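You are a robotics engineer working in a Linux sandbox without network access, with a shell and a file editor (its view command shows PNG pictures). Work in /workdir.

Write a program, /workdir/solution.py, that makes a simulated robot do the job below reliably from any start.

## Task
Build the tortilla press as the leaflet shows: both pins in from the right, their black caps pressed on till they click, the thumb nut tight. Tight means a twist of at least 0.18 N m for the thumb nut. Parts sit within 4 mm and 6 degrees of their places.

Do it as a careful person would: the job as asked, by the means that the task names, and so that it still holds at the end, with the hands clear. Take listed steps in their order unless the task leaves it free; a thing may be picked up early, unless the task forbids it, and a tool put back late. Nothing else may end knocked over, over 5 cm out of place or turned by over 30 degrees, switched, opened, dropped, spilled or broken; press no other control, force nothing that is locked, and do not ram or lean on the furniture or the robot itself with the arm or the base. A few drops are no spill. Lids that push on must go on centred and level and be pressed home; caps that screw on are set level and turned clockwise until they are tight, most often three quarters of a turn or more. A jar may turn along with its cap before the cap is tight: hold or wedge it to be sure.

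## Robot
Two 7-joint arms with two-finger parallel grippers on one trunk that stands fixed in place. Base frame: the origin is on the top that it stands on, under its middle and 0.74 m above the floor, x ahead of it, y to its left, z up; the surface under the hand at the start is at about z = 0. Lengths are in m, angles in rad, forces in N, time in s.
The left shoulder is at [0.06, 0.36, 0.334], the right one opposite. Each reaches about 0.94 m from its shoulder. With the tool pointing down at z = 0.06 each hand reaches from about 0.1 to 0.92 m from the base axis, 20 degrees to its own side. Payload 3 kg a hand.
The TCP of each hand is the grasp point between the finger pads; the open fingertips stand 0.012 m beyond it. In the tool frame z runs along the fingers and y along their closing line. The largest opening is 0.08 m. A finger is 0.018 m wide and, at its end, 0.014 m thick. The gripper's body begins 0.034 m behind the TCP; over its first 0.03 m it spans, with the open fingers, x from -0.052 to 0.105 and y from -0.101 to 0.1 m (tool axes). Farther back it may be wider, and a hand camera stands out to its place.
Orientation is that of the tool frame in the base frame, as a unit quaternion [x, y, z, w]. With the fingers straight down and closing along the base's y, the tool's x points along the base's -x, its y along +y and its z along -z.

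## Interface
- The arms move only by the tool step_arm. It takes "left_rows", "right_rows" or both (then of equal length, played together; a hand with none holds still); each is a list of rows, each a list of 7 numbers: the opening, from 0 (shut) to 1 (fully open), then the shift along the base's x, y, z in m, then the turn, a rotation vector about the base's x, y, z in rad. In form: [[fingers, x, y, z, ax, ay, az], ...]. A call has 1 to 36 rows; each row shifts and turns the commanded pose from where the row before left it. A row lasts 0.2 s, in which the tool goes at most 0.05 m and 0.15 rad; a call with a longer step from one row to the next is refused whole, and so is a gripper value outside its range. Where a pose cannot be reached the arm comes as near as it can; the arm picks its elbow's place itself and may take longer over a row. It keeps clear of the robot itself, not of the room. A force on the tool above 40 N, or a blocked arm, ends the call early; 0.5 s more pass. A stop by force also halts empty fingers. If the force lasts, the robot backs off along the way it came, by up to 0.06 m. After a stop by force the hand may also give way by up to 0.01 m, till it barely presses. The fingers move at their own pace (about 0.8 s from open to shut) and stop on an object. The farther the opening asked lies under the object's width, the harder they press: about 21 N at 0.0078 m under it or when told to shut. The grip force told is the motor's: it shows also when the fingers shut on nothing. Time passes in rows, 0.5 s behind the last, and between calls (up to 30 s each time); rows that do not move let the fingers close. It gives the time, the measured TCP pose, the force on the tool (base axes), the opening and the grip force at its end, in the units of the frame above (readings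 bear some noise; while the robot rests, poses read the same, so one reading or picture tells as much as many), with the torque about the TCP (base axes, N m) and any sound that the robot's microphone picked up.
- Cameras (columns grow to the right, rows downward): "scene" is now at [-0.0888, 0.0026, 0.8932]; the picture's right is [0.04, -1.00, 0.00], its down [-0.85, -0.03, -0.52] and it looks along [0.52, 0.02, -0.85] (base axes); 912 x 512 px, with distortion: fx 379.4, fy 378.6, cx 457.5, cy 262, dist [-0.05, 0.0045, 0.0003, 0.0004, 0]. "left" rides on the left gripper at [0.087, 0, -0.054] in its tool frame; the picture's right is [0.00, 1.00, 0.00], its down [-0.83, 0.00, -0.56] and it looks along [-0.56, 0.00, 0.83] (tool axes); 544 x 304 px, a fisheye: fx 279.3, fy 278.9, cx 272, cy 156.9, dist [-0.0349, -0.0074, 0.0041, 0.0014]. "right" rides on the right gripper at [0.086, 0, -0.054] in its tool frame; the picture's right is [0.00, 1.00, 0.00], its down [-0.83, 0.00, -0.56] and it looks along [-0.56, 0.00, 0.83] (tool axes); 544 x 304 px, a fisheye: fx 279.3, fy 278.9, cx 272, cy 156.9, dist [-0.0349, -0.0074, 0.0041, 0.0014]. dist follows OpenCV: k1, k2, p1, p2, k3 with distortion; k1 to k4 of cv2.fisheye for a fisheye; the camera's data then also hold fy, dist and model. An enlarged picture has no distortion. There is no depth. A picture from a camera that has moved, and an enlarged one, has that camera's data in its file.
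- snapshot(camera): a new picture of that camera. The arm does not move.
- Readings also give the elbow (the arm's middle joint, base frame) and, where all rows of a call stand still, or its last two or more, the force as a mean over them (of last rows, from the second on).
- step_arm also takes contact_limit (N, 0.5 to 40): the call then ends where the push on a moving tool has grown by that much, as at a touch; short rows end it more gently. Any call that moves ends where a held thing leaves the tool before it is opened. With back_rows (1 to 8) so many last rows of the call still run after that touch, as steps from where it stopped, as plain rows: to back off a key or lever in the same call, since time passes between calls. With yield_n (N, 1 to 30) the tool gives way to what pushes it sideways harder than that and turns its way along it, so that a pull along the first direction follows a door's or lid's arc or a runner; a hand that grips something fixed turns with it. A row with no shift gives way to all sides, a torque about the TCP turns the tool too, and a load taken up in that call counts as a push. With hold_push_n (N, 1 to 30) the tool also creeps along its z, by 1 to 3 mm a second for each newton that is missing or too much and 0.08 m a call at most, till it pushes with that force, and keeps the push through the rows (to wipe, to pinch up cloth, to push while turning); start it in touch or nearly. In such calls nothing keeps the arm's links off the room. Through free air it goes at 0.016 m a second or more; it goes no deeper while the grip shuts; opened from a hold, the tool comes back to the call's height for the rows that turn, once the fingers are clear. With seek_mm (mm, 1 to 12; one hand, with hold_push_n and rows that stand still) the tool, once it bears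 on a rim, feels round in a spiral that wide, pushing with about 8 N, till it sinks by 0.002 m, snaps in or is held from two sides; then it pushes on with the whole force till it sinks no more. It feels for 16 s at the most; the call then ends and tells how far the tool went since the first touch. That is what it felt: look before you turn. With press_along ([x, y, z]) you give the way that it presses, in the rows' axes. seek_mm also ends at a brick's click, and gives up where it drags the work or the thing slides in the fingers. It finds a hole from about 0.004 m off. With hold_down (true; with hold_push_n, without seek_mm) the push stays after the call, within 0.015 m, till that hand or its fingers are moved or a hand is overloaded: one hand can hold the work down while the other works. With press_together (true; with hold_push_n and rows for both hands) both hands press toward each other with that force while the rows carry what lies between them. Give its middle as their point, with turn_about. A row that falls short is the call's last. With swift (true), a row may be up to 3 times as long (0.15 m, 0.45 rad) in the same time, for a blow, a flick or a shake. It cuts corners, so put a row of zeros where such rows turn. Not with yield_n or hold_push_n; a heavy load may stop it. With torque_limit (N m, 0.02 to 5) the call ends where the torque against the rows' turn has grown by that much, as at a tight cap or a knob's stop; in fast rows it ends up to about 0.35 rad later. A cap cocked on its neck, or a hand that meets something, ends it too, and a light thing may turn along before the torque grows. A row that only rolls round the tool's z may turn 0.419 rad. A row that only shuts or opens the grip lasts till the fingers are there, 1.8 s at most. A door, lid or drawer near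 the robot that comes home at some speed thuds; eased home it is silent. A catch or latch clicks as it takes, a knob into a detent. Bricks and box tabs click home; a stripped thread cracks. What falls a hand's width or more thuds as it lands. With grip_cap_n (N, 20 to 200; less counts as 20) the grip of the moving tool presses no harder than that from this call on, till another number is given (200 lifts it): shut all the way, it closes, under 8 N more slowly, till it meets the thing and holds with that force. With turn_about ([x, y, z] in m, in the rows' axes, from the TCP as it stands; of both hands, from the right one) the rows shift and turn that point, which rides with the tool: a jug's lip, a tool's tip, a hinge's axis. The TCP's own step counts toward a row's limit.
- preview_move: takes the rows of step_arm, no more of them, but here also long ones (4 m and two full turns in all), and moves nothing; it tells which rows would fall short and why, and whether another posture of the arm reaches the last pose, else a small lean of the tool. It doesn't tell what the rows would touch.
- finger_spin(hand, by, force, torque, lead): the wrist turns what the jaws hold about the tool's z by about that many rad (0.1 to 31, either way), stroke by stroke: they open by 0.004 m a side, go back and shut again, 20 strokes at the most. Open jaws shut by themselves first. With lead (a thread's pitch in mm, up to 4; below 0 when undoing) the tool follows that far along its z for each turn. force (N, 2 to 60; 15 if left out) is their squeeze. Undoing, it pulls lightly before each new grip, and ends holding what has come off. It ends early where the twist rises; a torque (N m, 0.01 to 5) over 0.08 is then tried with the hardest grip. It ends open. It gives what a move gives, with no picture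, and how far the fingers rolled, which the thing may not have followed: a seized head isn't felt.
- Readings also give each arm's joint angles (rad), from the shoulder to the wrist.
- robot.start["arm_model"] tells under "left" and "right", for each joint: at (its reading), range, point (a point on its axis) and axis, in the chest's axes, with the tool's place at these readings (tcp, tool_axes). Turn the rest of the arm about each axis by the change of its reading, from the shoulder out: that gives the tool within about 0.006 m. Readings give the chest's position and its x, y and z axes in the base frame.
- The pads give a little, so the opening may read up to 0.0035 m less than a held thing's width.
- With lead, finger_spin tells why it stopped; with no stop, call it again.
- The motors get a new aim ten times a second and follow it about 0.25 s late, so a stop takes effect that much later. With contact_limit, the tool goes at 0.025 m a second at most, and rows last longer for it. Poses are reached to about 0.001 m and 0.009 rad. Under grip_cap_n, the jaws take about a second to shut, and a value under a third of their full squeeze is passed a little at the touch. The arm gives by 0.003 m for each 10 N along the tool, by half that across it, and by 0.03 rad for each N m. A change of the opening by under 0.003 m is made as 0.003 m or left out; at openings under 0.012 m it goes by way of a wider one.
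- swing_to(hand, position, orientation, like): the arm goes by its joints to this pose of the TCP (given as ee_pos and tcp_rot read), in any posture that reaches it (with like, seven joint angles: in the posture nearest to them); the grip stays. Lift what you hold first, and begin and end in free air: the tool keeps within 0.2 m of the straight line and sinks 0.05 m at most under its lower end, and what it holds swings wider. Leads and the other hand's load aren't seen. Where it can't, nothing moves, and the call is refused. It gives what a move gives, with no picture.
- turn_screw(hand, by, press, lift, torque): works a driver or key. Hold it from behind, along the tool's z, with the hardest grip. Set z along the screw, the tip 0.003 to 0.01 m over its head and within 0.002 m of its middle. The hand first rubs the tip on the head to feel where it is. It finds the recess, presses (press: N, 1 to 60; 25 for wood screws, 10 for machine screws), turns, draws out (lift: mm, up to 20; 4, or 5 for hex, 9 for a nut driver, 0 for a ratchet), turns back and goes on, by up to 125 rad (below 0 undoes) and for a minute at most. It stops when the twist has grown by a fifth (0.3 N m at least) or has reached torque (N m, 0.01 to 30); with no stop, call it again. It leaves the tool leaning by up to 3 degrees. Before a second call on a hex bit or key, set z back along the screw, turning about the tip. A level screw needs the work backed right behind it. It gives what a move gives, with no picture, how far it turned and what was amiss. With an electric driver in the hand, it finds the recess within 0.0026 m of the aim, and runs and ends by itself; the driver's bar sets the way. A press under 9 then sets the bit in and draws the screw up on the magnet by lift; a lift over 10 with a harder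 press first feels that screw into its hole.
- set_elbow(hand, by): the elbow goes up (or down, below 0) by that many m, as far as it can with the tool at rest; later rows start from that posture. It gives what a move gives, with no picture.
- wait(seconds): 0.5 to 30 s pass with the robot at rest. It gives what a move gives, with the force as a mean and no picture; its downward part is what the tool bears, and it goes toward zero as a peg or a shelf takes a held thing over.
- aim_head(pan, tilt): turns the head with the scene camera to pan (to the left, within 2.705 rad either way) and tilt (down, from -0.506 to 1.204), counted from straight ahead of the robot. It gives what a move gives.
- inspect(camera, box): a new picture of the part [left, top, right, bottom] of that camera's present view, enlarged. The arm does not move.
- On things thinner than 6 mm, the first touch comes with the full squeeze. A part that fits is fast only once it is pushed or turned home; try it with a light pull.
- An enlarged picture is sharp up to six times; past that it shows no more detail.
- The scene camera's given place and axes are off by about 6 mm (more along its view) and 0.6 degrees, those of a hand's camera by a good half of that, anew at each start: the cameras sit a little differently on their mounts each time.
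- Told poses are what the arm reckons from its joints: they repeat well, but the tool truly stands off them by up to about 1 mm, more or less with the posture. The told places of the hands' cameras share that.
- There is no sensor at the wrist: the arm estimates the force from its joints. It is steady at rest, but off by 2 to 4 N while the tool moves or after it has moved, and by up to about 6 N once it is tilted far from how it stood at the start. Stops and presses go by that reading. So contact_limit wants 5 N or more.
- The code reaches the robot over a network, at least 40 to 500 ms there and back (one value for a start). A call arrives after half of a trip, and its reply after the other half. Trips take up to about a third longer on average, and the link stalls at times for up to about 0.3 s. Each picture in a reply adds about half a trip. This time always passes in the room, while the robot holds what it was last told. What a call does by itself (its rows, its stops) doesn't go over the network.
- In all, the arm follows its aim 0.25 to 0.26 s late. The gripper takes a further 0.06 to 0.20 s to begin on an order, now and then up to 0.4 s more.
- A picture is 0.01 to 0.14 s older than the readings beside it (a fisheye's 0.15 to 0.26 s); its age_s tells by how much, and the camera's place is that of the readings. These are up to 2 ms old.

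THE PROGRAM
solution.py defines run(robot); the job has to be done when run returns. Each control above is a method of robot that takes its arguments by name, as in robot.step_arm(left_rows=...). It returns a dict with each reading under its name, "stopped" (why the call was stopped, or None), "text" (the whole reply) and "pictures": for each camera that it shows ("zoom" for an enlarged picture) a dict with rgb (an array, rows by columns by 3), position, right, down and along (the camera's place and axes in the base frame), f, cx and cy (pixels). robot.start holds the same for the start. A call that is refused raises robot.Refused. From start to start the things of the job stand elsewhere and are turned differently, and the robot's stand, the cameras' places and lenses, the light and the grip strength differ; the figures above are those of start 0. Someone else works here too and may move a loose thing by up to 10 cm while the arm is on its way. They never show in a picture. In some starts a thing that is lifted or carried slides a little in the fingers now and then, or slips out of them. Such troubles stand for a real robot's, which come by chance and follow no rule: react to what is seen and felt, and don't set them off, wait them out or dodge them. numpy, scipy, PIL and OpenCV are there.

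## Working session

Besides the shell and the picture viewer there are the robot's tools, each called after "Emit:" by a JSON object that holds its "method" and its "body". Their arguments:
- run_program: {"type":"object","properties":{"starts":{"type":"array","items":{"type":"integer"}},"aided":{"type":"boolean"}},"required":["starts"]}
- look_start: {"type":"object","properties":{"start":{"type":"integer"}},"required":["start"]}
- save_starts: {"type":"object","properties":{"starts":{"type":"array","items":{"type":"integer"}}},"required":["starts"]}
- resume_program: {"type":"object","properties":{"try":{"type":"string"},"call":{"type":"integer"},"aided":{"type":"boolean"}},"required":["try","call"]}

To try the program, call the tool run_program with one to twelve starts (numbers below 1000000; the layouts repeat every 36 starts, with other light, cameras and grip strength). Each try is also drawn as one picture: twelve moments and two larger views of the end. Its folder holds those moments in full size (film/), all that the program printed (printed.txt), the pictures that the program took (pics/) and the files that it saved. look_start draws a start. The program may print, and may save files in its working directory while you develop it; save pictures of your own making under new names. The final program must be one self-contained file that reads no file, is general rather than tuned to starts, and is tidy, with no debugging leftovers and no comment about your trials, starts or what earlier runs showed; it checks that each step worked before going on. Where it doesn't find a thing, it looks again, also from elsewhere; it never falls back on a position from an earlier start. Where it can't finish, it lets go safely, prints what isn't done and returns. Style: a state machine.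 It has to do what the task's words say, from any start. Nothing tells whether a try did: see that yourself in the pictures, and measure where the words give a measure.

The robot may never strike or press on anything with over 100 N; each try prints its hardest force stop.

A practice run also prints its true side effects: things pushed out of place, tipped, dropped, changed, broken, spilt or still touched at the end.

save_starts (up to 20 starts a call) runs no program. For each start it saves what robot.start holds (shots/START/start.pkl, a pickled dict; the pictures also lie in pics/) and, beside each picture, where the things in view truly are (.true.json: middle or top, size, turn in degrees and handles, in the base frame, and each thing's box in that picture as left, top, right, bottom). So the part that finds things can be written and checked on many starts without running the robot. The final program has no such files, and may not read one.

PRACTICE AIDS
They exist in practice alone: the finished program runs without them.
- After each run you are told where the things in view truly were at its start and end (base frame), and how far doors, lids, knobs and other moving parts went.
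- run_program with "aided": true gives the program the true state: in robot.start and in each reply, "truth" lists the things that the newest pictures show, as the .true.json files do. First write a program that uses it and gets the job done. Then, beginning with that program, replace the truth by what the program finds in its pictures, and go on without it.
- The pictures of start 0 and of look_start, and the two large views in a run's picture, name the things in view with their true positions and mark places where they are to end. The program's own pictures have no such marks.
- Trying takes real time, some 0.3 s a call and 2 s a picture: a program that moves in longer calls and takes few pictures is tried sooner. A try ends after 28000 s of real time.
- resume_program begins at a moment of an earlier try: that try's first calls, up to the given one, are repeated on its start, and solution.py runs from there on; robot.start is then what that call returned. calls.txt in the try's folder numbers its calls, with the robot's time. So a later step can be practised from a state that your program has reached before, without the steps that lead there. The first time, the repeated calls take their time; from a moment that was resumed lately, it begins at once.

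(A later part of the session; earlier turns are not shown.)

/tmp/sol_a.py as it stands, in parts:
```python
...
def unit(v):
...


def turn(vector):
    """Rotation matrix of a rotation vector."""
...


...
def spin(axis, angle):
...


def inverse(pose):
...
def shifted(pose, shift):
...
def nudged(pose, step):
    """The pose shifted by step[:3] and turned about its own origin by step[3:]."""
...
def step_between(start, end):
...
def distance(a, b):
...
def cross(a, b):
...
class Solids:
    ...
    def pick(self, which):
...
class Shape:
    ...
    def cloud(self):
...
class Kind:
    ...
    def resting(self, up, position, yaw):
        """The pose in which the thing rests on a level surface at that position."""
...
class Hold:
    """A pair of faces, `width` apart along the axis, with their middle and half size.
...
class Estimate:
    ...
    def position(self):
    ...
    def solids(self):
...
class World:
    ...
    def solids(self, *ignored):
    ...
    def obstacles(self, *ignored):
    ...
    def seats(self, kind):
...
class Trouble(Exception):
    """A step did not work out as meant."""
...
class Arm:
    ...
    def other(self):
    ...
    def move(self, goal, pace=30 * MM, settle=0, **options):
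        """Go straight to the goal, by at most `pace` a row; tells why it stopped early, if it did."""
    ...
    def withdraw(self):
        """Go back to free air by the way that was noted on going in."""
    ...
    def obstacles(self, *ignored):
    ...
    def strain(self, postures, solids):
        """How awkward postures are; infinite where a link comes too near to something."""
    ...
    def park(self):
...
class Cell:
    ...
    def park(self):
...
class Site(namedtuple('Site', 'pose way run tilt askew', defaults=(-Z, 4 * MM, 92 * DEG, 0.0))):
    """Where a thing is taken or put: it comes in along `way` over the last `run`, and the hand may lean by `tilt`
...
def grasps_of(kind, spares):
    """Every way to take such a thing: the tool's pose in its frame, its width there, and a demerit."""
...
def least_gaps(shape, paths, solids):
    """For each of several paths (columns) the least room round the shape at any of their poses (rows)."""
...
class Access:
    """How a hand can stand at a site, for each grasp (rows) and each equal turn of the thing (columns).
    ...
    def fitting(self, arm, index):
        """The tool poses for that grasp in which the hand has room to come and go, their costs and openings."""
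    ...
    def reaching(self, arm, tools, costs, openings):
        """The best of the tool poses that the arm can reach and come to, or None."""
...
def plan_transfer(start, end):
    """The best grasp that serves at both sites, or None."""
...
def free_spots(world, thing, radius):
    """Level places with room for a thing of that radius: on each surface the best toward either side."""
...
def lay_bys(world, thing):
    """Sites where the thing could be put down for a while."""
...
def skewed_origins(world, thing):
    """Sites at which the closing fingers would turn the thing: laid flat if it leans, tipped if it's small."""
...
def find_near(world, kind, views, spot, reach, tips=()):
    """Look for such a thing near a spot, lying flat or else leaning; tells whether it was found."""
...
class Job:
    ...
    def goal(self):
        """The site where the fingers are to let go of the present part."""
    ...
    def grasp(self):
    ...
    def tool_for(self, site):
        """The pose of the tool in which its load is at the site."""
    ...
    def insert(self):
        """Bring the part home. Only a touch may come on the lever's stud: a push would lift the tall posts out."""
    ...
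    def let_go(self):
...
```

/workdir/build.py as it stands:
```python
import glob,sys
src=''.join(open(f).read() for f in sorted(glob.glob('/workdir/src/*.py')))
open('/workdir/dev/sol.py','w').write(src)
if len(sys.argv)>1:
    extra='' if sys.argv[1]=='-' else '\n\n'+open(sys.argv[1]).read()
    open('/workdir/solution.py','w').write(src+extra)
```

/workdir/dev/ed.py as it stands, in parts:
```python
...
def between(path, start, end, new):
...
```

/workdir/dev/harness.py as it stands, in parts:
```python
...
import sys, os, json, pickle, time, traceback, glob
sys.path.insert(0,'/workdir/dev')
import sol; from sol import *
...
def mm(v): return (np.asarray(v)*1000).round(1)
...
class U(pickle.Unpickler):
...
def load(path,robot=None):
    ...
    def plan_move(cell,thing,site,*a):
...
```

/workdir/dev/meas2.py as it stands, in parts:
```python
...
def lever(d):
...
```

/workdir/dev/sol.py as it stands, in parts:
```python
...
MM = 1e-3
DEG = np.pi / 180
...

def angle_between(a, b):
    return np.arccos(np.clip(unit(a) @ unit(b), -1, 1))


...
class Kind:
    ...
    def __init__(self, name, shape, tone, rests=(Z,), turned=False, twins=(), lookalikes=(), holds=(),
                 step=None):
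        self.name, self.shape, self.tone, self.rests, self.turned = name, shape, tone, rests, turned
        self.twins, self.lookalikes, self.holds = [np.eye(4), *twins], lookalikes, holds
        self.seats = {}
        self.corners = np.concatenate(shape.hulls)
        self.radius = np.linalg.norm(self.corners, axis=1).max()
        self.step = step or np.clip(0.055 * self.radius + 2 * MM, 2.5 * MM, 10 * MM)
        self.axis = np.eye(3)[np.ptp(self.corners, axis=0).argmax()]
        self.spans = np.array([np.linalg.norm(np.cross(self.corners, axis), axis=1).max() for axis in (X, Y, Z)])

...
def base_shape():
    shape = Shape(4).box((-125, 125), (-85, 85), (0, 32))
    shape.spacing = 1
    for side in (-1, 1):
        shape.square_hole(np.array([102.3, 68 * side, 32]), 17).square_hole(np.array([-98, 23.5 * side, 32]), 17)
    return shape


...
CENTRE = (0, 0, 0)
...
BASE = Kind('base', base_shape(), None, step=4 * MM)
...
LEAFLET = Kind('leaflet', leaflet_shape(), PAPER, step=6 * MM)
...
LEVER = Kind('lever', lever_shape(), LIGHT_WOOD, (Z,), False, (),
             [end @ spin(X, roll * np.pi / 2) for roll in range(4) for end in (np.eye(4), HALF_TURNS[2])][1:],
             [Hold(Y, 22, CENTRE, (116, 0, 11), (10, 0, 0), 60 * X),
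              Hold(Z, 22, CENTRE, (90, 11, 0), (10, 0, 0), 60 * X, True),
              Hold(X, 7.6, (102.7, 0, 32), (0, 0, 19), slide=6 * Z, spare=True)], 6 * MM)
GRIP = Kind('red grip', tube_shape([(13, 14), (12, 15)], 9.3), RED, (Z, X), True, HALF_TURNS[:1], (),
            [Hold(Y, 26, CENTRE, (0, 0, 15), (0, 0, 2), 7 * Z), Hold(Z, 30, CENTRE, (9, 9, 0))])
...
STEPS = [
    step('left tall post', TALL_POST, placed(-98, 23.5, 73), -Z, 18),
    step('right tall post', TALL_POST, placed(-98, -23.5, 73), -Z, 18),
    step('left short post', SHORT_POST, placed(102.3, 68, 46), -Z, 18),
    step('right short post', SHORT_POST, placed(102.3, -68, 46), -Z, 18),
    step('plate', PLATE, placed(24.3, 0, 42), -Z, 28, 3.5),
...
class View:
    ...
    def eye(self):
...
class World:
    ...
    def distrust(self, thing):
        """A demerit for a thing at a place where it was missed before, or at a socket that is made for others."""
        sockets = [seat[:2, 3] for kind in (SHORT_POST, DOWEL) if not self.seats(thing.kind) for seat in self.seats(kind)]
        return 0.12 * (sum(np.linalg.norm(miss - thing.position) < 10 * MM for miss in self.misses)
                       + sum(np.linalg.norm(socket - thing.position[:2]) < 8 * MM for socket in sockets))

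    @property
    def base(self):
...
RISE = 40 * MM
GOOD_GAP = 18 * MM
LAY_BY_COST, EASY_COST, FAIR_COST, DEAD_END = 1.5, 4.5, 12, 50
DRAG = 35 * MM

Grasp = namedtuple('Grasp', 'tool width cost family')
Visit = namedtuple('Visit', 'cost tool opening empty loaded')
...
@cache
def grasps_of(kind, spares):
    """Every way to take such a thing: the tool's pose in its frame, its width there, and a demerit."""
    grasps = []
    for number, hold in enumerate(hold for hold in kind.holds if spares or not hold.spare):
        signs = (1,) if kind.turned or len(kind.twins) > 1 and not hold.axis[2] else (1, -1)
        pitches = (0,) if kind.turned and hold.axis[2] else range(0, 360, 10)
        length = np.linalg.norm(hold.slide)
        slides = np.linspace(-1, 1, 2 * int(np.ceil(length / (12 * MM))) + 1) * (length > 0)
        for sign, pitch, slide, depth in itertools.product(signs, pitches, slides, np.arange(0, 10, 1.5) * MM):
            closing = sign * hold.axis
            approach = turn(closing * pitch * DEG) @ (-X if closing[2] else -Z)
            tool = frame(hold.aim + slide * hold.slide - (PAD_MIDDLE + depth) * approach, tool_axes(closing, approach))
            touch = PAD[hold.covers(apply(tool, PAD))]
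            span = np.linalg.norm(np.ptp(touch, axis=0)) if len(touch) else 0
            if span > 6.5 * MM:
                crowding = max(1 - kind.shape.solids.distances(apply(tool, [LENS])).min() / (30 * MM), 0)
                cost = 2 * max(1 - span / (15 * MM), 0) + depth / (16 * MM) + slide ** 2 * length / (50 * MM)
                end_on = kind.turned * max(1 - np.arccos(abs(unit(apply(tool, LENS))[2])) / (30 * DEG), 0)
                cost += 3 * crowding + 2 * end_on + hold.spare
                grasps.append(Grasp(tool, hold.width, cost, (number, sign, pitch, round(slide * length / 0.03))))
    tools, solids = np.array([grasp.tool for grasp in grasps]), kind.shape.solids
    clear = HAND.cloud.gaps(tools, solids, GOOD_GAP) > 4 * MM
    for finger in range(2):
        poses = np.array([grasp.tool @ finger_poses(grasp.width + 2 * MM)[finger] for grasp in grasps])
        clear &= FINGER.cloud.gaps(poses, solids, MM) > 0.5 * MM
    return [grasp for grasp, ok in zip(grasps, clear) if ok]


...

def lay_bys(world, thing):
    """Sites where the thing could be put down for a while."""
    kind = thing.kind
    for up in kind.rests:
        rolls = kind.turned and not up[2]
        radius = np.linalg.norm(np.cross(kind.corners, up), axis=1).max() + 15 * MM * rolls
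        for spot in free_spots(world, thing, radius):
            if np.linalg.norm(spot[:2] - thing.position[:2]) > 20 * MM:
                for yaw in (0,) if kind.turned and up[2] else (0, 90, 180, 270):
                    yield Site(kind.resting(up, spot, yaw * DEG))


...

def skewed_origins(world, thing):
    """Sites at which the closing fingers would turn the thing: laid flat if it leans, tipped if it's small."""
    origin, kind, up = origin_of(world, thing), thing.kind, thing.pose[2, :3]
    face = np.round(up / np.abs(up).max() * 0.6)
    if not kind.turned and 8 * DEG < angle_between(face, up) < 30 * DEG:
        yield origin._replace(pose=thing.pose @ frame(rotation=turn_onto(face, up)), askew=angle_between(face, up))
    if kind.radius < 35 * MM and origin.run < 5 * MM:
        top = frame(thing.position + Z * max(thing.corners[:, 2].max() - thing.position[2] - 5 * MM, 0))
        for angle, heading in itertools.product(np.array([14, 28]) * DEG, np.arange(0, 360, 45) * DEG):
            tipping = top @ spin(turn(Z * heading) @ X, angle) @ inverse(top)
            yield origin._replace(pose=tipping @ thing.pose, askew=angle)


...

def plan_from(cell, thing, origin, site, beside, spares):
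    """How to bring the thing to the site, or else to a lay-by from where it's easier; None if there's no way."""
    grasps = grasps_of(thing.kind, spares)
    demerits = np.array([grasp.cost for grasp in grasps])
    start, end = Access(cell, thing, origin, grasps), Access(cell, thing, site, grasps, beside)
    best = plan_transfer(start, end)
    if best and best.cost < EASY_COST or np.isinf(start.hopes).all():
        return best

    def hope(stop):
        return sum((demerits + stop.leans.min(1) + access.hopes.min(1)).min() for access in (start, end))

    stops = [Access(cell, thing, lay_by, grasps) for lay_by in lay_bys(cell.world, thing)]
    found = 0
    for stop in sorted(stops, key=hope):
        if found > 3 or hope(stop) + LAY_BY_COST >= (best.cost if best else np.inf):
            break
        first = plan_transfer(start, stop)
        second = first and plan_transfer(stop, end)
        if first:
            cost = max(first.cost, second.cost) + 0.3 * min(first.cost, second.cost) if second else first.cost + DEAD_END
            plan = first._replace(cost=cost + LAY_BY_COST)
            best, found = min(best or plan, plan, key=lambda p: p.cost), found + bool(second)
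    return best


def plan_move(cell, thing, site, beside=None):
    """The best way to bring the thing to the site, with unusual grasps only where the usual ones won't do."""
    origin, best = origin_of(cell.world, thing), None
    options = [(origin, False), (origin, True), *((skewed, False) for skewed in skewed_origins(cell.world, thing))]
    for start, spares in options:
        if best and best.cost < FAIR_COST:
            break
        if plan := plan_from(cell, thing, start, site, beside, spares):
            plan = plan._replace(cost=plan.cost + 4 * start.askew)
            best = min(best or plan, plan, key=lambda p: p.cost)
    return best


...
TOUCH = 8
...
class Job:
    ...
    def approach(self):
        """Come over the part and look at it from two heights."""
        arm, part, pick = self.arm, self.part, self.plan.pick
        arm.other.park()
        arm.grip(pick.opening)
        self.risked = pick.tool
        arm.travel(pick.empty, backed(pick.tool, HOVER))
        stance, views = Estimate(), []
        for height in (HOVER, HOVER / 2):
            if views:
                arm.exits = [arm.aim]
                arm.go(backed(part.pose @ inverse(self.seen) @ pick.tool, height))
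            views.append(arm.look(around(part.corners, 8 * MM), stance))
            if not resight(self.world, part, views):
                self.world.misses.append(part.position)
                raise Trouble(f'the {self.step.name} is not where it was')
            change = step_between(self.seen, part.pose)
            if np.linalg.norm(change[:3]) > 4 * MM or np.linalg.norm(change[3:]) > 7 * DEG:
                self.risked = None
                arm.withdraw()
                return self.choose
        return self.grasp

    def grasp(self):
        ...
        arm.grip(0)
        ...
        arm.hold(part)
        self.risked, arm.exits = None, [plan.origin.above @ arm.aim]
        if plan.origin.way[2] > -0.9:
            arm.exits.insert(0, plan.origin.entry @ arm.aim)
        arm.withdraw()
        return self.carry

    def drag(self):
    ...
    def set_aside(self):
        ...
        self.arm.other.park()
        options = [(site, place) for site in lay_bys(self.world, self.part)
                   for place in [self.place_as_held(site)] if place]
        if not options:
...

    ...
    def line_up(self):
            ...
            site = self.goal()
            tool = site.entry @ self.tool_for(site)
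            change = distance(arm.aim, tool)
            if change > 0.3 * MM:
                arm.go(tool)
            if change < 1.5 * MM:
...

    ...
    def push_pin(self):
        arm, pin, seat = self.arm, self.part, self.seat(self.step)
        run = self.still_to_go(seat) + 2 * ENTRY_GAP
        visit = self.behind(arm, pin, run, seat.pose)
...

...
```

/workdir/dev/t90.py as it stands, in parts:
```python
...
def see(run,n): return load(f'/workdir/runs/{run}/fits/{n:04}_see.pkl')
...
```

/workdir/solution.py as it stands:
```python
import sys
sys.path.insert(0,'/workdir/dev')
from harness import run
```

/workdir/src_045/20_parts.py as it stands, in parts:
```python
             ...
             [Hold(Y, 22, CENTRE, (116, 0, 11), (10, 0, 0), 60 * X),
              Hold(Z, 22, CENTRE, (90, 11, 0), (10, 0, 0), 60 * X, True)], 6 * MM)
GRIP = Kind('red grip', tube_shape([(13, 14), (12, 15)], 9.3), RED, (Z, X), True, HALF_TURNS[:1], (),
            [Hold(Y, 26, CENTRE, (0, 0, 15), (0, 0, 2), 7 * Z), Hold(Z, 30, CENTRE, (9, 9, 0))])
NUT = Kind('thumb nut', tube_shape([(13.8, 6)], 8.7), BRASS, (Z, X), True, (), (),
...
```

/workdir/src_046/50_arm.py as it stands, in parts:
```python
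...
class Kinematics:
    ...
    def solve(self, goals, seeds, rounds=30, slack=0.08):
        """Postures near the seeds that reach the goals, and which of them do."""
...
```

```bash
cd /workdir; cat > /tmp/e2.py <<'EOF'
import sys; sys.path.insert(0,'/workdir/dev'); from ed import *
sub('20_parts', '''              Hold(Z, 22, CENTRE, (90, 11, 0), (10, 0, 0), 60 * X, True),
              Hold(X, 7.6, (102.7, 0, 32), (0, 0, 19), slide=6 * Z, spare=True)], 6 * MM)
''', '''              Hold(Z, 22, CENTRE, (90, 11, 0), (10, 0, 0), 60 * X, True)], 6 * MM)
STUD_HOLD = Hold(X, 7.6, (102.7, 0, 32), (0, 0, 19), slide=6 * Z)
''')
sub('20_parts', "self.twins, self.lookalikes, self.holds = [np.eye(4), *twins], lookalikes, holds", "self.twins, self.lookalikes, self.holds = [np.eye(4), *twins], lookalikes, tuple(holds)")
sub('35_world', '''        """A demerit for a thing at a place where it was missed before, or at a socket that is made for others."""
''', '''        """A demerit for a thing at a place where it was missed before, or at a socket that is made for others,
        and for the lever standing on its stud."""
''')
sub('35_world', '''for socket in sockets))
''', '''for socket in sockets)
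                       + (thing.kind is LEVER and thing.pose[2, 2] < -0.5))
''')
sub('70_grasps', '''def grasps_of(kind, spares):
    """Every way to take such a thing: the tool's pose in its frame, its width there, and a demerit."""
    grasps = []
    for number, hold in enumerate(hold for hold in kind.holds if spares or not hold.spare):
''', '''def grasps_of(kind, holds):
    """Every way to take such a thing by these holds: the tool's pose in its frame, its width there, and a demerit."""
    grasps = []
    for number, hold in enumerate(holds):
''')
between('70_grasps', 'def lay_bys(', 'def skewed_origins(', '''def lay_bys(world, thing, rests):
    """Sites where the thing could be put down for a while, with one of these own directions up."""
    kind, others = thing.kind, world.solids(thing)
    for up in rests:
        rolls = kind.turned and not up[2]
        radius = np.linalg.norm(np.cross(kind.corners, up), axis=1).max() + 15 * MM * rolls
        for spot in free_spots(world, thing, min(radius, 0.085)):
            for yaw in (0,) if kind.turned and up[2] else (0, 90, 180, 270):
                pose = kind.resting(up, spot, yaw * DEG)
                room = kind.shape.cloud.gaps(shifted(pose, 9 * MM * Z)[None], others, GOOD_GAP)
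                if np.linalg.norm(spot[:2] - thing.position[:2]) > 20 * MM and room > 7 * MM:
                    yield Site(pose)


def way_out(world, thing):
    """The site where a loose thing lies: it is lifted straight up, unless it has to come out from under something."""
    sites = [Site(thing.pose)] + [Site(thing.pose, unit(turn(Z * heading * DEG) @ X - 0.15 * Z), run * MM)
                                  for run in (12, 24) for heading in range(0, 360, 30)]
    paths = [[shifted(thing.pose, Z * rise * RISE - site.way * site.run * share) for site in sites]
             for share, rise in ((0.5, 0), (1, 0), (1, 0.2), (1, 0.4), (1, 0.7), (1, 1))]
    gaps = np.minimum(least_gaps(thing.shape, paths, world.solids(thing)), 0)
    return sites[(gaps - 0.1 * np.array([site.run for site in sites])).argmax()]


def origin_of(world, thing):
    """The site where a thing lies; out of a seat it has to be drawn some way."""
    base = world.base.pose
    for step in STEPS:
        if step.kind is thing.kind and distance(base @ step.seat, thing.pose) < 12 * MM:
            return Site(thing.pose, base[:3, :3] @ step.way, step.run + 4 * MM)
    seated = any(distance(seat, thing.pose) < 20 * MM for seat in world.seats(thing.kind))
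    return Site(thing.pose, run=22 * MM) if seated else way_out(world, thing)


''')
sub('70_grasps', '''def plan_from(cell, thing, origin, site, beside, spares):
    """How to bring the thing to the site, or else to a lay-by from where it's easier; None if there's no way."""
    grasps = grasps_of(thing.kind, spares)
''', '''def on_its_side(kind, pose):
    return kind is LEVER and pose[2, 2] < 0.6


def rolled_upright(pose):
    return pose @ spin(X, np.arctan2(-pose[2, 1], pose[2, 2]))


def plan_rolling(cell, lever):
    """How the lever, lying on its side, can be rolled upright by its stud, or be taken to where it can."""
    def rolling(pose):
        return plan_transfer(*(Access(cell, lever, Site(each), grasps_of(LEVER, (STUD_HOLD,)))
                               for each in (pose, rolled_upright(pose))))

    on_the_spot, grasps = rolling(lever.pose), grasps_of(LEVER, LEVER.holds)
    if on_the_spot and lever.position[2] < 30 * MM:
        return on_the_spot
    start = Access(cell, lever, origin_of(cell.world, lever), grasps)
    plans = [plan._replace(cost=plan.cost + after.cost) for site in lay_bys(cell.world, lever, [np.sign(lever.pose[2, 1]) * Y])
             if (after := rolling(site.pose)) and (plan := plan_transfer(start, Access(cell, lever, site, grasps)))]
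    return min(plans, key=lambda plan: plan.cost, default=on_the_spot)


def plan_from(cell, thing, origin, site, beside, holds):
    """How to bring the thing to the site, or else to a lay-by from where it's easier; None if there's no way."""
    grasps = grasps_of(thing.kind, holds)
''')
sub('70_grasps', "for lay_by in lay_bys(cell.world, thing)]", "for lay_by in lay_bys(cell.world, thing, thing.kind.rests)]")
sub('70_grasps', '''    origin, best = origin_of(cell.world, thing), None
    options = [(origin, False), (origin, True), *((skewed, False) for skewed in skewed_origins(cell.world, thing))]
    for start, spares in options:
''', '''    if on_its_side(thing.kind, thing.pose):
        return plan_rolling(cell, thing)
    origin, usual, best = origin_of(cell.world, thing), tuple(hold for hold in thing.kind.holds if not hold.spare), None
    options = [(origin, usual), (origin, thing.kind.holds), *((skewed, usual) for skewed in skewed_origins(origin, thing))]
    for start, holds in options:
''')
sub('70_grasps', "plan_from(cell, thing, start, site, beside, spares):", "plan_from(cell, thing, start, site, beside, holds):")
sub('70_grasps', '''def skewed_origins(world, thing):''', '''def skewed_origins(origin, thing):''')
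sub('70_grasps', "    origin, kind, up = origin_of(world, thing), thing.kind, thing.pose[2, :3]\n", "    kind, up = thing.kind, thing.pose[2, :3]\n")
sub('90_job', '''        self.risked, arm.exits = None, [plan.origin.above @ arm.aim]
        if plan.origin.way[2] > -0.9:
            arm.exits.insert(0, plan.origin.entry @ arm.aim)
        arm.withdraw()
        return self.carry
''', '''        if on_its_side(part.kind, plan.origin.pose) and not on_its_side(part.kind, plan.site.pose):
            return self.roll
        self.risked, arm.exits = None, [plan.origin.above @ arm.aim]
        if plan.origin.way[2] > -0.9:
            arm.exits.insert(0, plan.origin.entry @ arm.aim)
        arm.withdraw()
        return self.carry

    def roll(self):
        """Roll the lever upright by its stud, while its other end stays down."""
        arm, start = self.arm, self.part.pose
        turning = step_between(start, rolled_upright(start))[3:]
        for share, lift in ((0.25, 5), (0.5, 6), (0.75, 5), (1, 1)):
            pose = nudged(start, np.r_[lift * MM * Z, share * turning])
            if arm.move(pose @ inverse(arm.load.grasp), contact_limit=2 * TOUCH):
                self.cell.shunned.append(self.risked)
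                break
        self.risked = None
        self.let_go()
        return self.search
''')
sub('90_job', '''        options = [(site, place) for site in lay_bys(self.world, self.part)
''', '''        rests = [Y, -Y] if on_its_side(self.part.kind, self.part.pose) else self.part.kind.rests
        options = [(site, place) for site in lay_bys(self.world, self.part, rests)
''')
sub('90_job', '''        arm, pin, seat = self.arm, self.part, self.seat(self.step)
        run =''', '''        self.arm, pin, seat = arm, _, _ = self.cell.left, self.part, self.seat(self.step)
        run =''')
sub('90_job', '''        self.arm, pin, seat = arm, _, _ = self.cell.left, self.part, self.seat(self.step)
''', '''        arm = self.arm = self.cell.left
        arm.other.park()
        pin, seat = self.part, self.seat(self.step)
''')
sub('90_job', '''            tool = site.entry @ self.tool_for(site)
''', '''            tool = site.entry @ self.tool_for(site)
            if differ(self.tool_for(site), self.plan.place.tool, 12 * MM, 7 * DEG):
                raise Trouble(f'the {step.name} has to be brought in another way')
''')
sub('90_job', '''            change = step_between(self.seen, part.pose)
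            if np.linalg.norm(change[:3]) > 4 * MM or np.linalg.norm(change[3:]) > 7 * DEG:
''', '''            if differ(self.seen, part.pose, 4 * MM, 7 * DEG):
''')
sub('10_geometry', '''def angle_between(a, b):''', '''def differ(a, b, length, angle):
    """Whether two poses are farther apart than that."""
    return distance(a, b) > length or np.linalg.norm(step_between(a, b)[3:]) > angle


def angle_between(a, b):''')
EOF
python3 /tmp/e2.py; sleep 1; cat /tmp/t97.txt; grep -n "grasps_of\|lay_bys\|skewed_origins" src/*.py dev/harness.py
```

```text
1044
046_start78/fits/0421_load.pkl long pin 0.47 -> 0.61 [ 0.3 -0.3 10.6] [ 0. -1.  0.] 8.7s 9.0s
src/70_grasps.py:57:def grasps_of(kind, holds):
src/70_grasps.py:266:def lay_bys(world, thing, rests):
src/70_grasps.py:300:def skewed_origins(origin, thing):
src/70_grasps.py:361:        return plan_transfer(*(Access(cell, lever, Site(each), grasps_of(LEVER, (STUD_HOLD,)))
src/70_grasps.py:364:    on_the_spot, grasps = rolling(lever.pose), grasps_of(LEVER, LEVER.holds)
src/70_grasps.py:368:    plans = [plan._replace(cost=plan.cost + after.cost) for site in lay_bys(cell.world, lever, [np.sign(lever.pose[2, 1]) * Y])
src/70_grasps.py:375:    grasps = grasps_of(thing.kind, holds)
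src/70_grasps.py:385:    stops = [Access(cell, thing, lay_by, grasps) for lay_by in lay_bys(cell.world, thing, thing.kind.rests)]
src/70_grasps.py:404:    options = [(origin, usual), (origin, thing.kind.holds), *((skewed, usual) for skewed in skewed_origins(origin, thing))]
src/90_job.py:216:        options = [(site, place) for site in lay_bys(self.world, self.part, rests)
```

```bash
cd /workdir; cat > /tmp/e3.py <<'EOF'
import sys; sys.path.insert(0,'/workdir/dev'); from ed import *
sub('70_grasps', "gaps = np.minimum(least_gaps(thing.shape, paths, world.solids(thing)), 0)", "gaps = np.minimum(least_gaps(thing.shape, paths, world.solids(thing)), -MM)")
EOF
python3 /tmp/e3.py; python3 build.py; cd dev; cat t91.py | head -40; ls ../runs/046_start82/ck | tail -30 | tr '\n' ' '; grep -n "INJECT\|find \|plan " ../runs/046_start82/log.txt | tail -22 | cut -c1-200;  grep -n "INJECT\|find \|plan " ../runs/046_start80/log.txt | tail -22 | cut -c1-200
```

```text
from t90 import *
CASES=[('046_start78',320,(606,247.5,12.5),'+y'),('046_start78',366,(583.6,206.6,9),'+y'),('046_start78',396,(429,-220.4,12.5),'+x'),('046_start78',444,None,''),
('046_start79',231,(587.4,207.5,9),'+y'),('046_start79',253,(468.5,-167.8,22.2),'+x'),('046_start79',324,(584,193,27),'+y'),
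('046_start80',363,(530,135,11),''),('046_start80',377,(544,129,10),''),('046_start81',327,(404,251.6,34),''),('046_start81',369,(487,173.5,18),''),
('046_start82',417,None,''),('046_start85',441,None,''),('046_start85',496,(540,178,21),'')]
extra=[(r,int(os.path.basename(f)[:4]),None,'') for r in ('046_start82',) for f in sorted(glob.glob(f'/workdir/runs/{r}/fits/02*_find.pkl'))[:1]]
CASES+=extra+[('045_start74',310,(585,176,25),''),('045_start76',397,None,'')]
if __name__=='__main__':
    sel=[int(a) for a in sys.argv[1:]] or range(len(CASES)); ims=[]
    for i in sel:
        run,n,truth,_=CASES[i]
        try: world,thing,views=see(run,n)
        except FileNotFoundError: print(i,run,n,'no file'); continue
        kind,spot=thing.kind,thing.position; t0=time.time(); k=len(world.things)
        ok=resight(world,thing,views); r=(ok,round(thing.score,2),mm(thing.position).round().tolist()) if ok else False
        t1=time.time(); f=find_near(world,kind,views,spot,0.05); t=world.things[-1] if f else None
        print(i,run[-2:],n,kind.name,'resight',fl(r),'%.0fs'%(t1-t0),'| near',f and (fl(round(t.score,2)),mm(t.position).round(1).tolist(),(t.pose[:3,:3]@kind.axis).round(2).tolist(),t.pose[2,:3].round(2).tolist()),'%.0fs'%(time.time()-t1),'truth',truth,flush=True)
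        ims+=[crop(v,t,overlay(v,[t],Solids())) if t else v.rgb for v in views[:2]]
    dv.sheet(ims,'/workdir/v/a.png',6,266)
0337_approach.pkl 0337_choose.pkl 0344_grasp.pkl 0347_carry.pkl 0350_line_up.pkl 0356_insert.pkl 0359_verify.pkl 0361_approach.pkl 0361_choose.pkl 0361_tick_off.pkl 0369_grasp.pkl 0372_carry.pkl 0376_line_up.pkl 0382_insert.pkl 0385_verify.pkl 0387_approach.pkl 0387_choose.pkl 0387_tick_off.pkl 0393_grasp.pkl 0396_carry.pkl 0401_recover.pkl 0401_verify.pkl 0411_search.pkl 0612_recover.pkl 0612_search.pkl 0769_recover.pkl 0769_search.pkl 0920_finish.pkl 0920_give_up.pkl 0920_recover.pkl 684:   find 1s  MISSING ['lever'] leads lever 0.45 [ 315 -287   17] lever 0.37 [ 318 -251   10] lever 0.33 [ 314 -287   10]
688:   find 2s  MISSING ['lever'] leads lever 0.27 [707 223  27] lever 0.26 [731 267  11] lever 0.24 [742 236  18]
692:   find 0s  MISSING ['lever'] leads lever 0.40 [ 316 -261   15] lever 0.34 [ 317 -302   13] lever 0.32 [ 314 -287   17]
693:   find 3s  MISSING ['lever'] leads lever 0.40 [ 316 -215   13] lever 0.35 [ 316 -224   13] lever 0.33 [ 315 -229   12]
696:   find 3s  MISSING ['lever'] leads lever 0.28 [657 -96  68] lever 0.27 [ 730 -105   12] lever 0.23 [ 632 -108   31]
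700:   find 2s  MISSING ['lever'] leads lever 0.34 [380 126  44] lever 0.31 [304   4  10]
704:   find 2s  MISSING ['lever'] leads lever 0.37 [ 715 -317   18] lever 0.33 [ 663 -388   27] lever 0.32 [ 670 -448   12]
708:   find 1s  MISSING ['lever'] leads
711:   find 2s  MISSING ['lever'] leads lever 0.32 [737 -75  18] lever 0.28 [746 -60  17] lever 0.24 [679  34  17]
714:   find 2s  MISSING ['lever'] leads lever 0.26 [240 428  18] lever 0.23 [239 513  16] lever 0.22 [213 512  19]
718:   find 1s  MISSING ['lever'] leads lever 0.40 [ 160 -377   12] lever 0.36 [ 158 -466   11] lever 0.33 [ 172 -378   11]
721:   find 0s  MISSING ['lever'] leads lever 0.29 [ 169 -378   11] lever 0.23 [ 159 -379   10]
722:   find 3s  MISSING ['lever'] leads lever 0.23 [ 213 -340   12] lever 0.23 [ 159 -379   10] lever 0.22 [ 213 -332   11]
726:   find 1s  MISSING ['lever'] leads lever 0.36 [ 770 -401   10] lever 0.33 [ 688 -406   17] lever 0.33 [ 679 -429   10]
729:   find 2s  MISSING ['lever'] leads lever 0.34 [ 474 -386   26] lever 0.34 [ 508 -466   17] lever 0.32 [ 506 -386   25]
733:   find 2s  MISSING ['lever'] leads lever 0.29 [724 410  12] lever 0.28 [623 427  29] lever 0.27 [699 414  27]
736:   find 1s  MISSING ['lever'] leads
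739:   find 3s  MISSING ['lever'] leads
743:   find 2s  MISSING ['lever'] leads lever 0.36 [ 828 -152   10] lever 0.35 [ 718 -120   11] lever 0.33 [ 813 -134   18]
746:   find 2s  MISSING ['lever'] leads lever 0.47 [317 -27  52] lever 0.46 [343 -46  41] lever 0.40 [391 -79   9]
749:   find 1s  MISSING ['lever'] leads lever 0.39 [316 -26  50] lever 0.25 [314 -62   9]
750:   find 4s  MISSING ['lever'] leads lever 0.39 [316 -26  50] lever 0.35 [315 -80  12] lever 0.33 [314 -79  11]
203:   plan long pin [620.4 288.4  22. ] 3s left 1.5 g 0.0 (0, 1, 280, 0) pick 0.2/10 place 1.3/10  
243:   plan cap [ 674.7 -195.5    9. ] 3s right 1.5 g 0.6 (0, 1, 280, 0) pick 0.3/10 place 0.5/10  
250:   plan cap [ 675.1 -194.6    9.1] 2s right 1.4 g 0.6 (0, 1, 280, 0) pick 0.2/10 place 0.6/10  
301:   plan dowel [397.9 269.4  23.9] 9s left 1.4 g 0.7 (0, 1, 10, 0) pick 0.3/10 place 0.3/10  
334:   plan dowel [262.3 271.1  18. ] 3s left 4.2 g 0.7 (0, 1, 350, 0) pick 2.7/10 place 0.8/10  
375:   plan block [435.1 254.4  12.9] 1s left 1.4 g 0.5 (0, 1, 180, 0) pick 0.3/0 place 0.6/0  
391:INJECT drop pressure block [485.6  79.8 292.3]
414:   find 2s block 0.86 [530 135  11]  
416:   plan block [529.8 135.2  11.1] 6s None
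430:   find 3s  MISSING ['block'] leads block 0.67 [543 127  12] block 0.60 [545 123  26] block 0.50 [547 128  25]
431:   find 6s block 0.85 [544 129  10]  
433:   plan block [543.6 129.3   9.8] 5s None
448:   find 2s block 0.80 [546 126   7]  
450:   plan block [546.2 125.8   6.6] 2s None
465:   plan block [580.8 126.    6.8] 3s left 3.3 g 1.5 (0, 1, 180, 2) pick 1.3/0 place 0.4/0  
520:   find 0s  MISSING ['block'] leads
521:   find 8s  MISSING ['block'] leads block 0.37 [468  96  87] block 0.35 [510  94  88] block 0.35 [476  96  88]
523:   find 4s block 0.79 [579 -81   8]  
525:   plan block [578.8 -80.8   8. ] 6s right 3.4 g 1.5 (0, 1, 180, 2) pick 1.4/2 place 0.5/0  
554:   find 1s base 0.60 [456  13   0]  
581:   find 1s base 0.62 [456  13   0]  
587:   find 4s base 0.62 [456  13   0]  
```

```bash
cd /workdir/dev; ls ../runs/046_start80/ck | sed -n '/036[0-9]/,/040/p' | tr '\n' ' '; ls ../runs/046_start81/ck | sed -n '/036[0-9]/,/038/p' | tr '\n' ' '; cat > t98.py <<'EOF'
from t90 import *
import harness, sol
def test(run,n,ck):
    world,thing,views=see(run,n)
    kind,spot=thing.kind,thing.position
    f=find_near(world,kind,views,spot,0.05); t=world.things[-1]
    job,_=load(glob.glob(f'/workdir/runs/{run}/ck/{ck:04}_search*')[0]); job.part.pose=t.pose
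    print(run,kind.name,mm(t.position),t.pose[2,:3].round(2),(t.pose[:3,:3]@kind.axis).round(2))
    o=origin_of(job.world,job.part); print('  origin',o.way.round(2),o.run)
    t0=time.time(); p=sol.plan_move(job.cell,job.part,job.goal()); tilt=lambda v:int(np.degrees(np.arccos(np.clip(-v.tool[2,2],-1,1)))+.5)
    print('  %.0fs'%(time.time()-t0),p and f'{p.arm.name} {p.cost:.1f} g {p.grasp.cost:.1f} w {p.grasp.width} {p.grasp.family} pick {p.pick.cost:.1f}/{tilt(p.pick)} place {p.place.cost:.1f}/{tilt(p.place)} {"askew" if p.origin.askew else ""} {mm(p.site.pose[:3,3])} {p.site.pose[2,:3].round(2)} dq {np.abs(p.pick.empty-p.place.empty).max():.2f}',flush=True)
    if p and kind is LEVER and on_its_side(kind,p.site.pose):
        job.part.pose=p.site.pose; p=sol.plan_move(job.cell,job.part,job.goal())
        print('   then',p and f'{p.arm.name} {p.cost:.1f} g {p.grasp.cost:.1f} w {p.grasp.width} {p.grasp.family} pick {p.pick.cost:.1f}/{tilt(p.pick)} place {p.place.cost:.1f}/{tilt(p.place)} {mm(p.site.pose[:3,3])} {p.site.pose[2,:3].round(2)} dq {np.abs(p.pick.empty-p.place.empty).max():.2f}',flush=True)
for a in eval(sys.argv[1]): test(*a)
EOF
python3 t98.py "[('046_start81',369,363),('045_start76',397,391),('046_start82',417,411)]"; cat /tmp/t97.txt
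```

```text
0363_choose.pkl 0363_drag.pkl 0371_search.pkl 0377_choose.pkl 0377_drag.pkl 0385_search.pkl 0391_choose.pkl 0391_drag.pkl 0399_search.pkl 0405_approach.pkl 0363_recover.pkl 0363_search.pkl 0369_choose.pkl 0369_drag.pkl 0377_search.pkl 0383_choose.pkl 046_start81 lever [486.7 174.5  17.8] [ 0.   -0.99  0.11] [0.97 0.24 0.  ]
  origin [-0. -0. -1.] 0.004
  6s None
045_start76 lever [489.8  46.6  99.2] [-0.   -1.   -0.01] [ 0.98  0.21 -0.  ]
  origin [-0. -0. -1.] 0.004
  2s left 1.4 g 0.0 w 0.0076 (0, 1, 50, 0) pick 0.6/40 place 0.8/50  [489.8  46.6  99.2] [-0.  0.  1.] dq 1.83
046_start82 lever [547.3 101.7  62.3] [-0.38  0.2   0.9 ] [-0.46  0.8  -0.38]
  origin [-0. -0. -1.] 0.004
  3s left 2.8 g 0.0 w 0.022 (0, 1, 0, 0) pick 2.2/26 place 0.6/0  [485.4  24.7  99. ] [ 0. -0.  1.] dq 1.07
1044
046_start78/fits/0421_load.pkl long pin 0.47 -> 0.61 [ 0.3 -0.3 10.6] [ 0. -1.  0.] 8.7s 9.0s
046_start78/fits/0432_load.pkl long pin 0.78 -> 0.78 [-0.5  0.1  3.5] [-0.   0.4 -0.1] 8.6s 12.4s
```

```bash
cd /workdir/dev; cat > t99.py <<'EOF'
from t90 import *
import harness, sol
job,_=load(glob.glob('/workdir/runs/046_start81/ck/0369_choose*')[0])
lever=job.part; cell=job.cell; w=job.world
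print(lever.pose.round(3)); print([(t.kind.name,mm(t.position).round().tolist(), round(np.degrees(np.arctan2(t.pose[1,0],t.pose[0,0])))) for t in w.things])
print(mm(free_spots(w,lever,0.085)))
sites=list(lay_bys(w,lever,[-Y])); print(len(sites))
grasps=grasps_of(LEVER,LEVER.holds); start=Access(cell,lever,origin_of(w,lever),grasps); print(np.isfinite(start.hopes).sum())
sg=grasps_of(LEVER,(STUD_HOLD,)); print(len(sg))
for s in sites:
    a,b=(Access(cell,lever,Site(e),sg) for e in (s.pose,rolled_upright(s.pose)))
    print(mm(s.pose[:3,3]),s.pose[:3,0].round(1),np.isfinite(a.hopes).sum(),np.isfinite(b.hopes).sum(),np.isfinite(a.hopes+b.hopes).sum(),plan_transfer(a,b) is not None, plan_transfer(start,Access(cell,lever,s,grasps)) is not None)
EOF
python3 t99.py
```

```text
[[ 0.97  0.   -0.24  0.49]
 [ 0.24 -0.01  0.97  0.17]
 [ 0.   -1.   -0.01  0.02]
 [ 0.    0.    0.    1.  ]]
[('base', [480.0, 25.0, 1.0], 0), ('leaflet', [297.0, 24.0, 0.0], 0), ('pin board', [490.0, 284.0, -0.0], 0), ('post board', [482.0, -240.0, 0.0], 2), ('long pin', [582.0, 25.0, 43.0], 0), ('short pin', [565.0, 256.0, 22.0], 0), ('tall post', [382.0, 2.0, 74.0], 0), ('tall post', [382.0, 49.0, 74.0], 0), ('plate', [504.0, 24.0, 42.0], 0), ('red grip', [375.0, 277.0, 21.0], -15), ('thumb nut', [354.0, 384.0, 12.0], 7), ('short post', [582.0, 93.0, 47.0], 0), ('short post', [582.0, -43.0, 48.0], 0), ('cap', [582.0, -66.0, 43.0], 0), ('cap', [610.0, -294.0, 15.0], -2), ('dowel', [488.0, 63.0, 76.0], 0), ('dowel', [488.0, -14.0, 75.0], 0), ('block', [489.0, 24.0, 81.0], 0), ('lever', [487.0, 174.0, 18.0], 14)]
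[[ 440. -200.    6.]
 [ 440. -165.    6.]]
2
166
966
[ 440. -200.   17.] [0. 1. 0.] 0 130 0 False True
[ 440. -200.   17.] [-0. -1.  0.] 239 510 29 False True
```

```bash
cd /workdir; cat > /tmp/e4.py <<'EOF'
import sys; sys.path.insert(0,'/workdir/dev'); from ed import *
between('70_grasps','def rolled_upright(','def plan_rolling(','''def rolled(pose, share=1):
    """The lever on its edge, rolled that share of the way from its side to where it falls upright by itself."""
    angle = np.arctan2(-pose[2, 1], pose[2, 2])
    return shifted(pose @ spin(X, share * (angle - np.sign(angle) * 18 * DEG)), 5 * MM * Z)


''')
sub('70_grasps','rolled_upright(pose)','rolled(pose)')
between('90_job','''        arm, start = self.arm, self.part.pose
''','''                self.cell.shunned''','''        arm, start = self.arm, self.part.pose
        for share in (1 / 3, 2 / 3, 1):
            if arm.move(rolled(start, share) @ inverse(arm.load.grasp), contact_limit=2 * TOUCH):
''')
EOF
python3 /tmp/e4.py; python3 build.py; cd dev; sed -i 's/rolled_upright/rolled/' t99.py; python3 t99.py | tail -3; python3 t98.py "[('046_start81',369,363),('045_start76',397,391)]"; cat /tmp/t97.txt
```

```text
966
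[ 440. -200.   17.] [0. 1. 0.] 0 153 0 False True
[ 440. -200.   17.] [-0. -1.  0.] 239 509 102 True True
046_start81 lever [486.7 174.5  17.8] [ 0.   -0.99  0.11] [0.97 0.24 0.  ]
  origin [-0. -0. -1.] 0.004
  12s None
045_start76 lever [489.8  46.6  99.2] [-0.   -1.   -0.01] [ 0.98  0.21 -0.  ]
  origin [-0. -0. -1.] 0.004
  7s right 8.4 g 1.0 w 0.022 (1, -1, 90, 0) pick 0.6/0 place 0.6/0  [ 460.  -200.    16.9] [ 0. -1.  0.] dq 1.37
   then right 6.3 g 0.3 w 0.0076 (0, 1, 100, 0) pick 0.4/10 place 5.6/82 [ 460.  -200.    21.9] [ 0.   -0.31  0.95] dq 3.35
1044
046_start78/fits/0421_load.pkl long pin 0.47 -> 0.61 [ 0.3 -0.3 10.6] [ 0. -1.  0.] 8.7s 9.0s
046_start78/fits/0432_load.pkl long pin 0.78 -> 0.78 [-0.5  0.1  3.5] [-0.   0.4 -0.1] 8.6s 12.4s
```

```bash
cd /workdir/dev; cat > t99.py <<'EOF'
from t90 import *
import harness, sol
job,_=load(glob.glob('/workdir/runs/045_start76/ck/0391_search*')[0])
lever=job.part; cell=job.cell; w=job.world
print([(t.kind.name,mm(t.position).round().tolist(), round(np.degrees(np.arctan2(t.pose[1,0],t.pose[0,0])))) for t in w.things if 'board' in t.kind.name or t.kind in(LEAFLET,BASE)])
sg=grasps_of(LEVER,(STUD_HOLD,))
tilt=lambda v:int(np.degrees(np.arccos(np.clip(-v.tool[2,2],-1,1)))+.5)
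for s in lay_bys(w,lever,[-Y]):
    a,b=(Access(cell,lever,Site(e),sg) for e in (s.pose,rolled(s.pose)))
    h=(a.hopes+b.hopes)[:,0]+[g.cost for g in sg]
    print(mm(s.pose[:3,3]),s.pose[:3,0].round(1),s.pose[:3,2].round(1),np.isfinite(h).sum())
    fams={}
    for i in np.argsort(h)[:np.isfinite(h).sum()]: fams.setdefault(sg[i].family,[]).append(i)
    for f,idx in fams.items():
        res=[]
        for i in idx[:5]:
            arm=cell.right; fa,fb=a.fitting(arm,i),b.fitting(arm,i)
            va=a.reaching(arm,*fa) if len(fa[0]) else 'nofit'; vb=b.reaching(arm,*fb) if len(fb[0]) else 'nofit'
            res.append(tuple(v if not isinstance(v,Visit) else f'{v.cost:.1f}/{tilt(v)}' for v in (va,vb)))
        print('   ',f,len(idx),round(h[idx[0]],1),res)
EOF
python3 t99.py
```

```text
[('base', [481.0, 25.0, -0.0], 0), ('leaflet', [299.0, 24.0, 0.0], 0), ('pin board', [490.0, 285.0, -0.0], 0), ('post board', [497.0, -250.0, -0.0], -1)]
[ 460.  -200.    16.9] [0. 1. 0.] [-1.  0.  0.] 0
[ 460.  -200.    16.9] [-0. -1.  0.] [ 1. -0.  0.] 115
    (0, 1, 80, 0) 18 0.8 [('1.0/10', None), ('0.6/10', None), ('1.0/10', None), ('0.3/10', None), ('0.6/10', None)]
    (0, 1, 70, 0) 18 1.2 [('nofit', None), ('1.4/20', None), ('0.5/20', None), ('0.9/20', None), ('1.7/20', None)]
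    (0, -1, 300, 0) 18 1.3 [('nofit', None), ('nofit', None), ('1.1/30', None), ('nofit', None), ('1.5/30', None)]
    (0, 1, 90, 0) 18 1.3 [('0.3/0', None), ('0.3/0', None), ('0.6/0', None), ('0.7/0', None), ('0.3/0', None)]
    (0, 1, 60, 0) 14 1.4 [('nofit', '2.5/42'), ('1.8/30', None), ('1.4/30', None), ('nofit', '2.4/42'), ('1.0/30', None)]
    (0, -1, 290, 0) 14 1.5 [('0.9/20', None), ('0.5/20', None), ('0.2/20', None), ('nofit', None), ('0.2/20', None)]
    (0, 1, 100, 0) 12 2.4 [('1.1/10', '5.6/82'), ('0.7/10', '5.6/82'), ('0.4/10', '5.6/82'), ('0.4/10', '5.6/82'), ('0.4/10', '5.5/82')]
    (0, -1, 310, 0) 3 4.4 [('nofit', '2.1/32'), ('nofit', '2.1/32'), ('nofit', '2.1/32')]
```

```bash
cd /workdir; cat > /tmp/e5.py <<'EOF'
import sys; sys.path.insert(0,'/workdir/dev'); from ed import *
sub('70_grasps','for yaw in (0,) if kind.turned and up[2] else (0, 90, 180, 270):','for yaw in (0,) if kind.turned and up[2] else range(0, 360, 20 if kind is LEVER else 90):')
sub('70_grasps','Access(cell, lever, Site(each), grasps_of(LEVER, (STUD_HOLD,)))','Access(cell, lever, Site(each, tilt=55 * DEG), grasps_of(LEVER, (STUD_HOLD,)))')
EOF
python3 /tmp/e5.py; python3 build.py; cd dev; python3 t99.py | cut -c1-200 | grep -v "^    "; python3 t98.py "[('046_start81',369,363),('045_start76',397,391)]"; cat /tmp/t97.txt
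```

```text
[('base', [481.0, 25.0, -0.0], 0), ('leaflet', [299.0, 24.0, 0.0], 0), ('pin board', [490.0, 285.0, -0.0], 0), ('post board', [497.0, -250.0, -0.0], -1)]
[ 460.  -200.    16.9] [0.5 0.9 0. ] [-0.9  0.5  0. ] 0
[ 460.  -200.    16.9] [0.2 1.  0. ] [-1.   0.2  0. ] 3
[ 460.  -200.    16.9] [-0.2  1.   0. ] [-1.  -0.2  0. ] 1
[ 460.  -200.    16.9] [-0.5  0.9  0. ] [-0.9 -0.5  0. ] 0
[ 460.  -200.    16.9] [-0.5 -0.9  0. ] [ 0.9 -0.5  0. ] 152
[ 460.  -200.    16.9] [-0.2 -1.   0. ] [ 1.  -0.2  0. ] 121
[ 460.  -200.    16.9] [ 0.2 -1.   0. ] [1.  0.2 0. ] 119
[ 460.  -170.    16.9] [-0.8 -0.6  0. ] [ 0.6 -0.8  0. ] 129
046_start81 lever [486.7 174.5  17.8] [ 0.   -0.99  0.11] [0.97 0.24 0.  ]
  origin [-0. -0. -1.] 0.004
  19s None
045_start76 lever [489.8  46.6  99.2] [-0.   -1.   -0.01] [ 0.98  0.21 -0.  ]
  origin [-0. -0. -1.] 0.004
  10s right 4.9 g 1.0 w 0.022 (1, -1, 90, 0) pick 0.6/0 place 0.6/0  [ 460.  -200.    16.9] [ 0. -1.  0.] dq 1.54
   then right 2.7 g 0.4 w 0.0076 (0, -1, 300, 0) pick 0.6/30 place 1.6/42 [ 460.  -200.    21.9] [ 0.   -0.31  0.95] dq 3.54
1044
046_start78/fits/0421_load.pkl long pin 0.47 -> 0.61 [ 0.3 -0.3 10.6] [ 0. -1.  0.] 8.7s 9.0s
046_start78/fits/0432_load.pkl long pin 0.78 -> 0.78 [-0.5  0.1  3.5] [-0.   0.4 -0.1] 8.6s 12.4s
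046_start79/fits/0308_load.pkl long pin 0.84 -> 0.84 [15.3 -0.3 15. ] [  0.  -29.5  -0.1] 13.0s 6.7s
```

```bash
cd /workdir; cat > /tmp/e6.py <<'EOF'
import sys; sys.path.insert(0,'/workdir/dev'); from ed import *
sub('70_grasps','''        for side in (-1, 1):
            merits = np.minimum(wall, 0.07) - 0.3 * np.linalg.norm(points[:, :2] - (0.5, 0.2 * side), axis=1)
''','''        for aside in (-0.2, 0.2, -0.28, 0.28)[:4 if thing.kind is LEVER else 2]:
            merits = np.minimum(wall, 0.07) - 0.3 * np.linalg.norm(points[:, :2] - (0.5, aside), axis=1)
''')
between('70_grasps','def plan_rolling(','def plan_from(','''def plan_roll(cell, lever, pose):
    """How a hand can roll the lever upright by its stud if it lies at that pose; None if there's no way."""
    grasps, path = grasps_of(LEVER, (STUD_HOLD,)), [pose] + [rolled(pose, share) for share in ROLL_SHARES]
    plan = plan_transfer(*(Access(cell, lever, Site(end, tilt=55 * DEG), grasps) for end in (pose, path[-1])))
    posture = plan and plan.pick.empty
    for each in path if plan else ():
        posture, reached = plan.arm.model.solve(each @ plan.grasp.tool, posture)
        if not reached[0] or np.isinf(plan.arm.strain(posture, cell.world.obstacles(lever))[0]):
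            return None
    return plan


def plan_righting(cell, lever):
    """How the lever, lying on its side, can be rolled upright, or else be taken to where it can."""
    on_the_spot, grasps = plan_roll(cell, lever, lever.pose), grasps_of(LEVER, LEVER.holds)
    if not on_the_spot or lever.position[2] > 30 * MM:
        start = Access(cell, lever, origin_of(cell.world, lever), grasps)
        for site in lay_bys(cell.world, lever, [np.sign(lever.pose[2, 1]) * Y]):
            if plan_roll(cell, lever, site.pose) and (plan := plan_transfer(start, Access(cell, lever, site, grasps))):
                return plan
    return on_the_spot


''')
sub('70_grasps','return plan_rolling(cell, thing)','return plan_righting(cell, thing)')
sub('70_grasps','DRAG = 35 * MM\n','DRAG = 35 * MM\nROLL_SHARES = 1 / 3, 2 / 3, 1\n')
sub('90_job','for share in (1 / 3, 2 / 3, 1):','for share in ROLL_SHARES:')
EOF
python3 /tmp/e6.py; python3 build.py; cd dev; python3 t98.py "[('046_start81',369,363),('045_start76',397,391)]"; cat /tmp/t97.txt | tail -n +5; sed -n '/def solve/,/return/p' ../src/50_arm.py
```

```text
046_start81 lever [486.7 174.5  17.8] [ 0.   -0.99  0.11] [0.97 0.24 0.  ]
  origin [-0. -0. -1.] 0.004
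  26s None
045_start76 lever [489.8  46.6  99.2] [-0.   -1.   -0.01] [ 0.98  0.21 -0.  ]
  origin [-0. -0. -1.] 0.004
  11s right 2.1 g 1.0 w 0.022 (1, 1, 270, 0) pick 0.5/0 place 0.5/0  [ 455.  -280.    16.9] [ 0. -1.  0.] dq 1.35
   then right 2.0 g 0.3 w 0.0076 (0, 1, 70, 0) pick 0.9/20 place 0.8/52 [ 455.  -280.    21.9] [ 0.   -0.31  0.95] dq 1.47
    def solve(self, goals, seeds, rounds=30, slack=0.08):
        """Postures near the seeds that reach the goals, and which of them do."""
        postures = np.array(np.atleast_2d(seeds), float)
        goals = np.broadcast_to(goals, (len(postures), 4, 4))
        weights = np.array([1, 1, 1, 0.3, 0.3, 0.3])
        for count in range(rounds + 1):
            moves = self.chain(postures)
            poses = moves[:, 6] @ self.tool
            twist = Rotation.from_matrix(goals[:, :3, :3] @ poses[:, :3, :3].transpose(0, 2, 1)).as_rotvec()
            error = np.c_[goals[:, :3, 3] - poses[:, :3, 3], twist] * weights
            reached = np.linalg.norm(error, axis=1) < 0.3 * MM
            if reached.all() or count == rounds:
                return postures, reached
```

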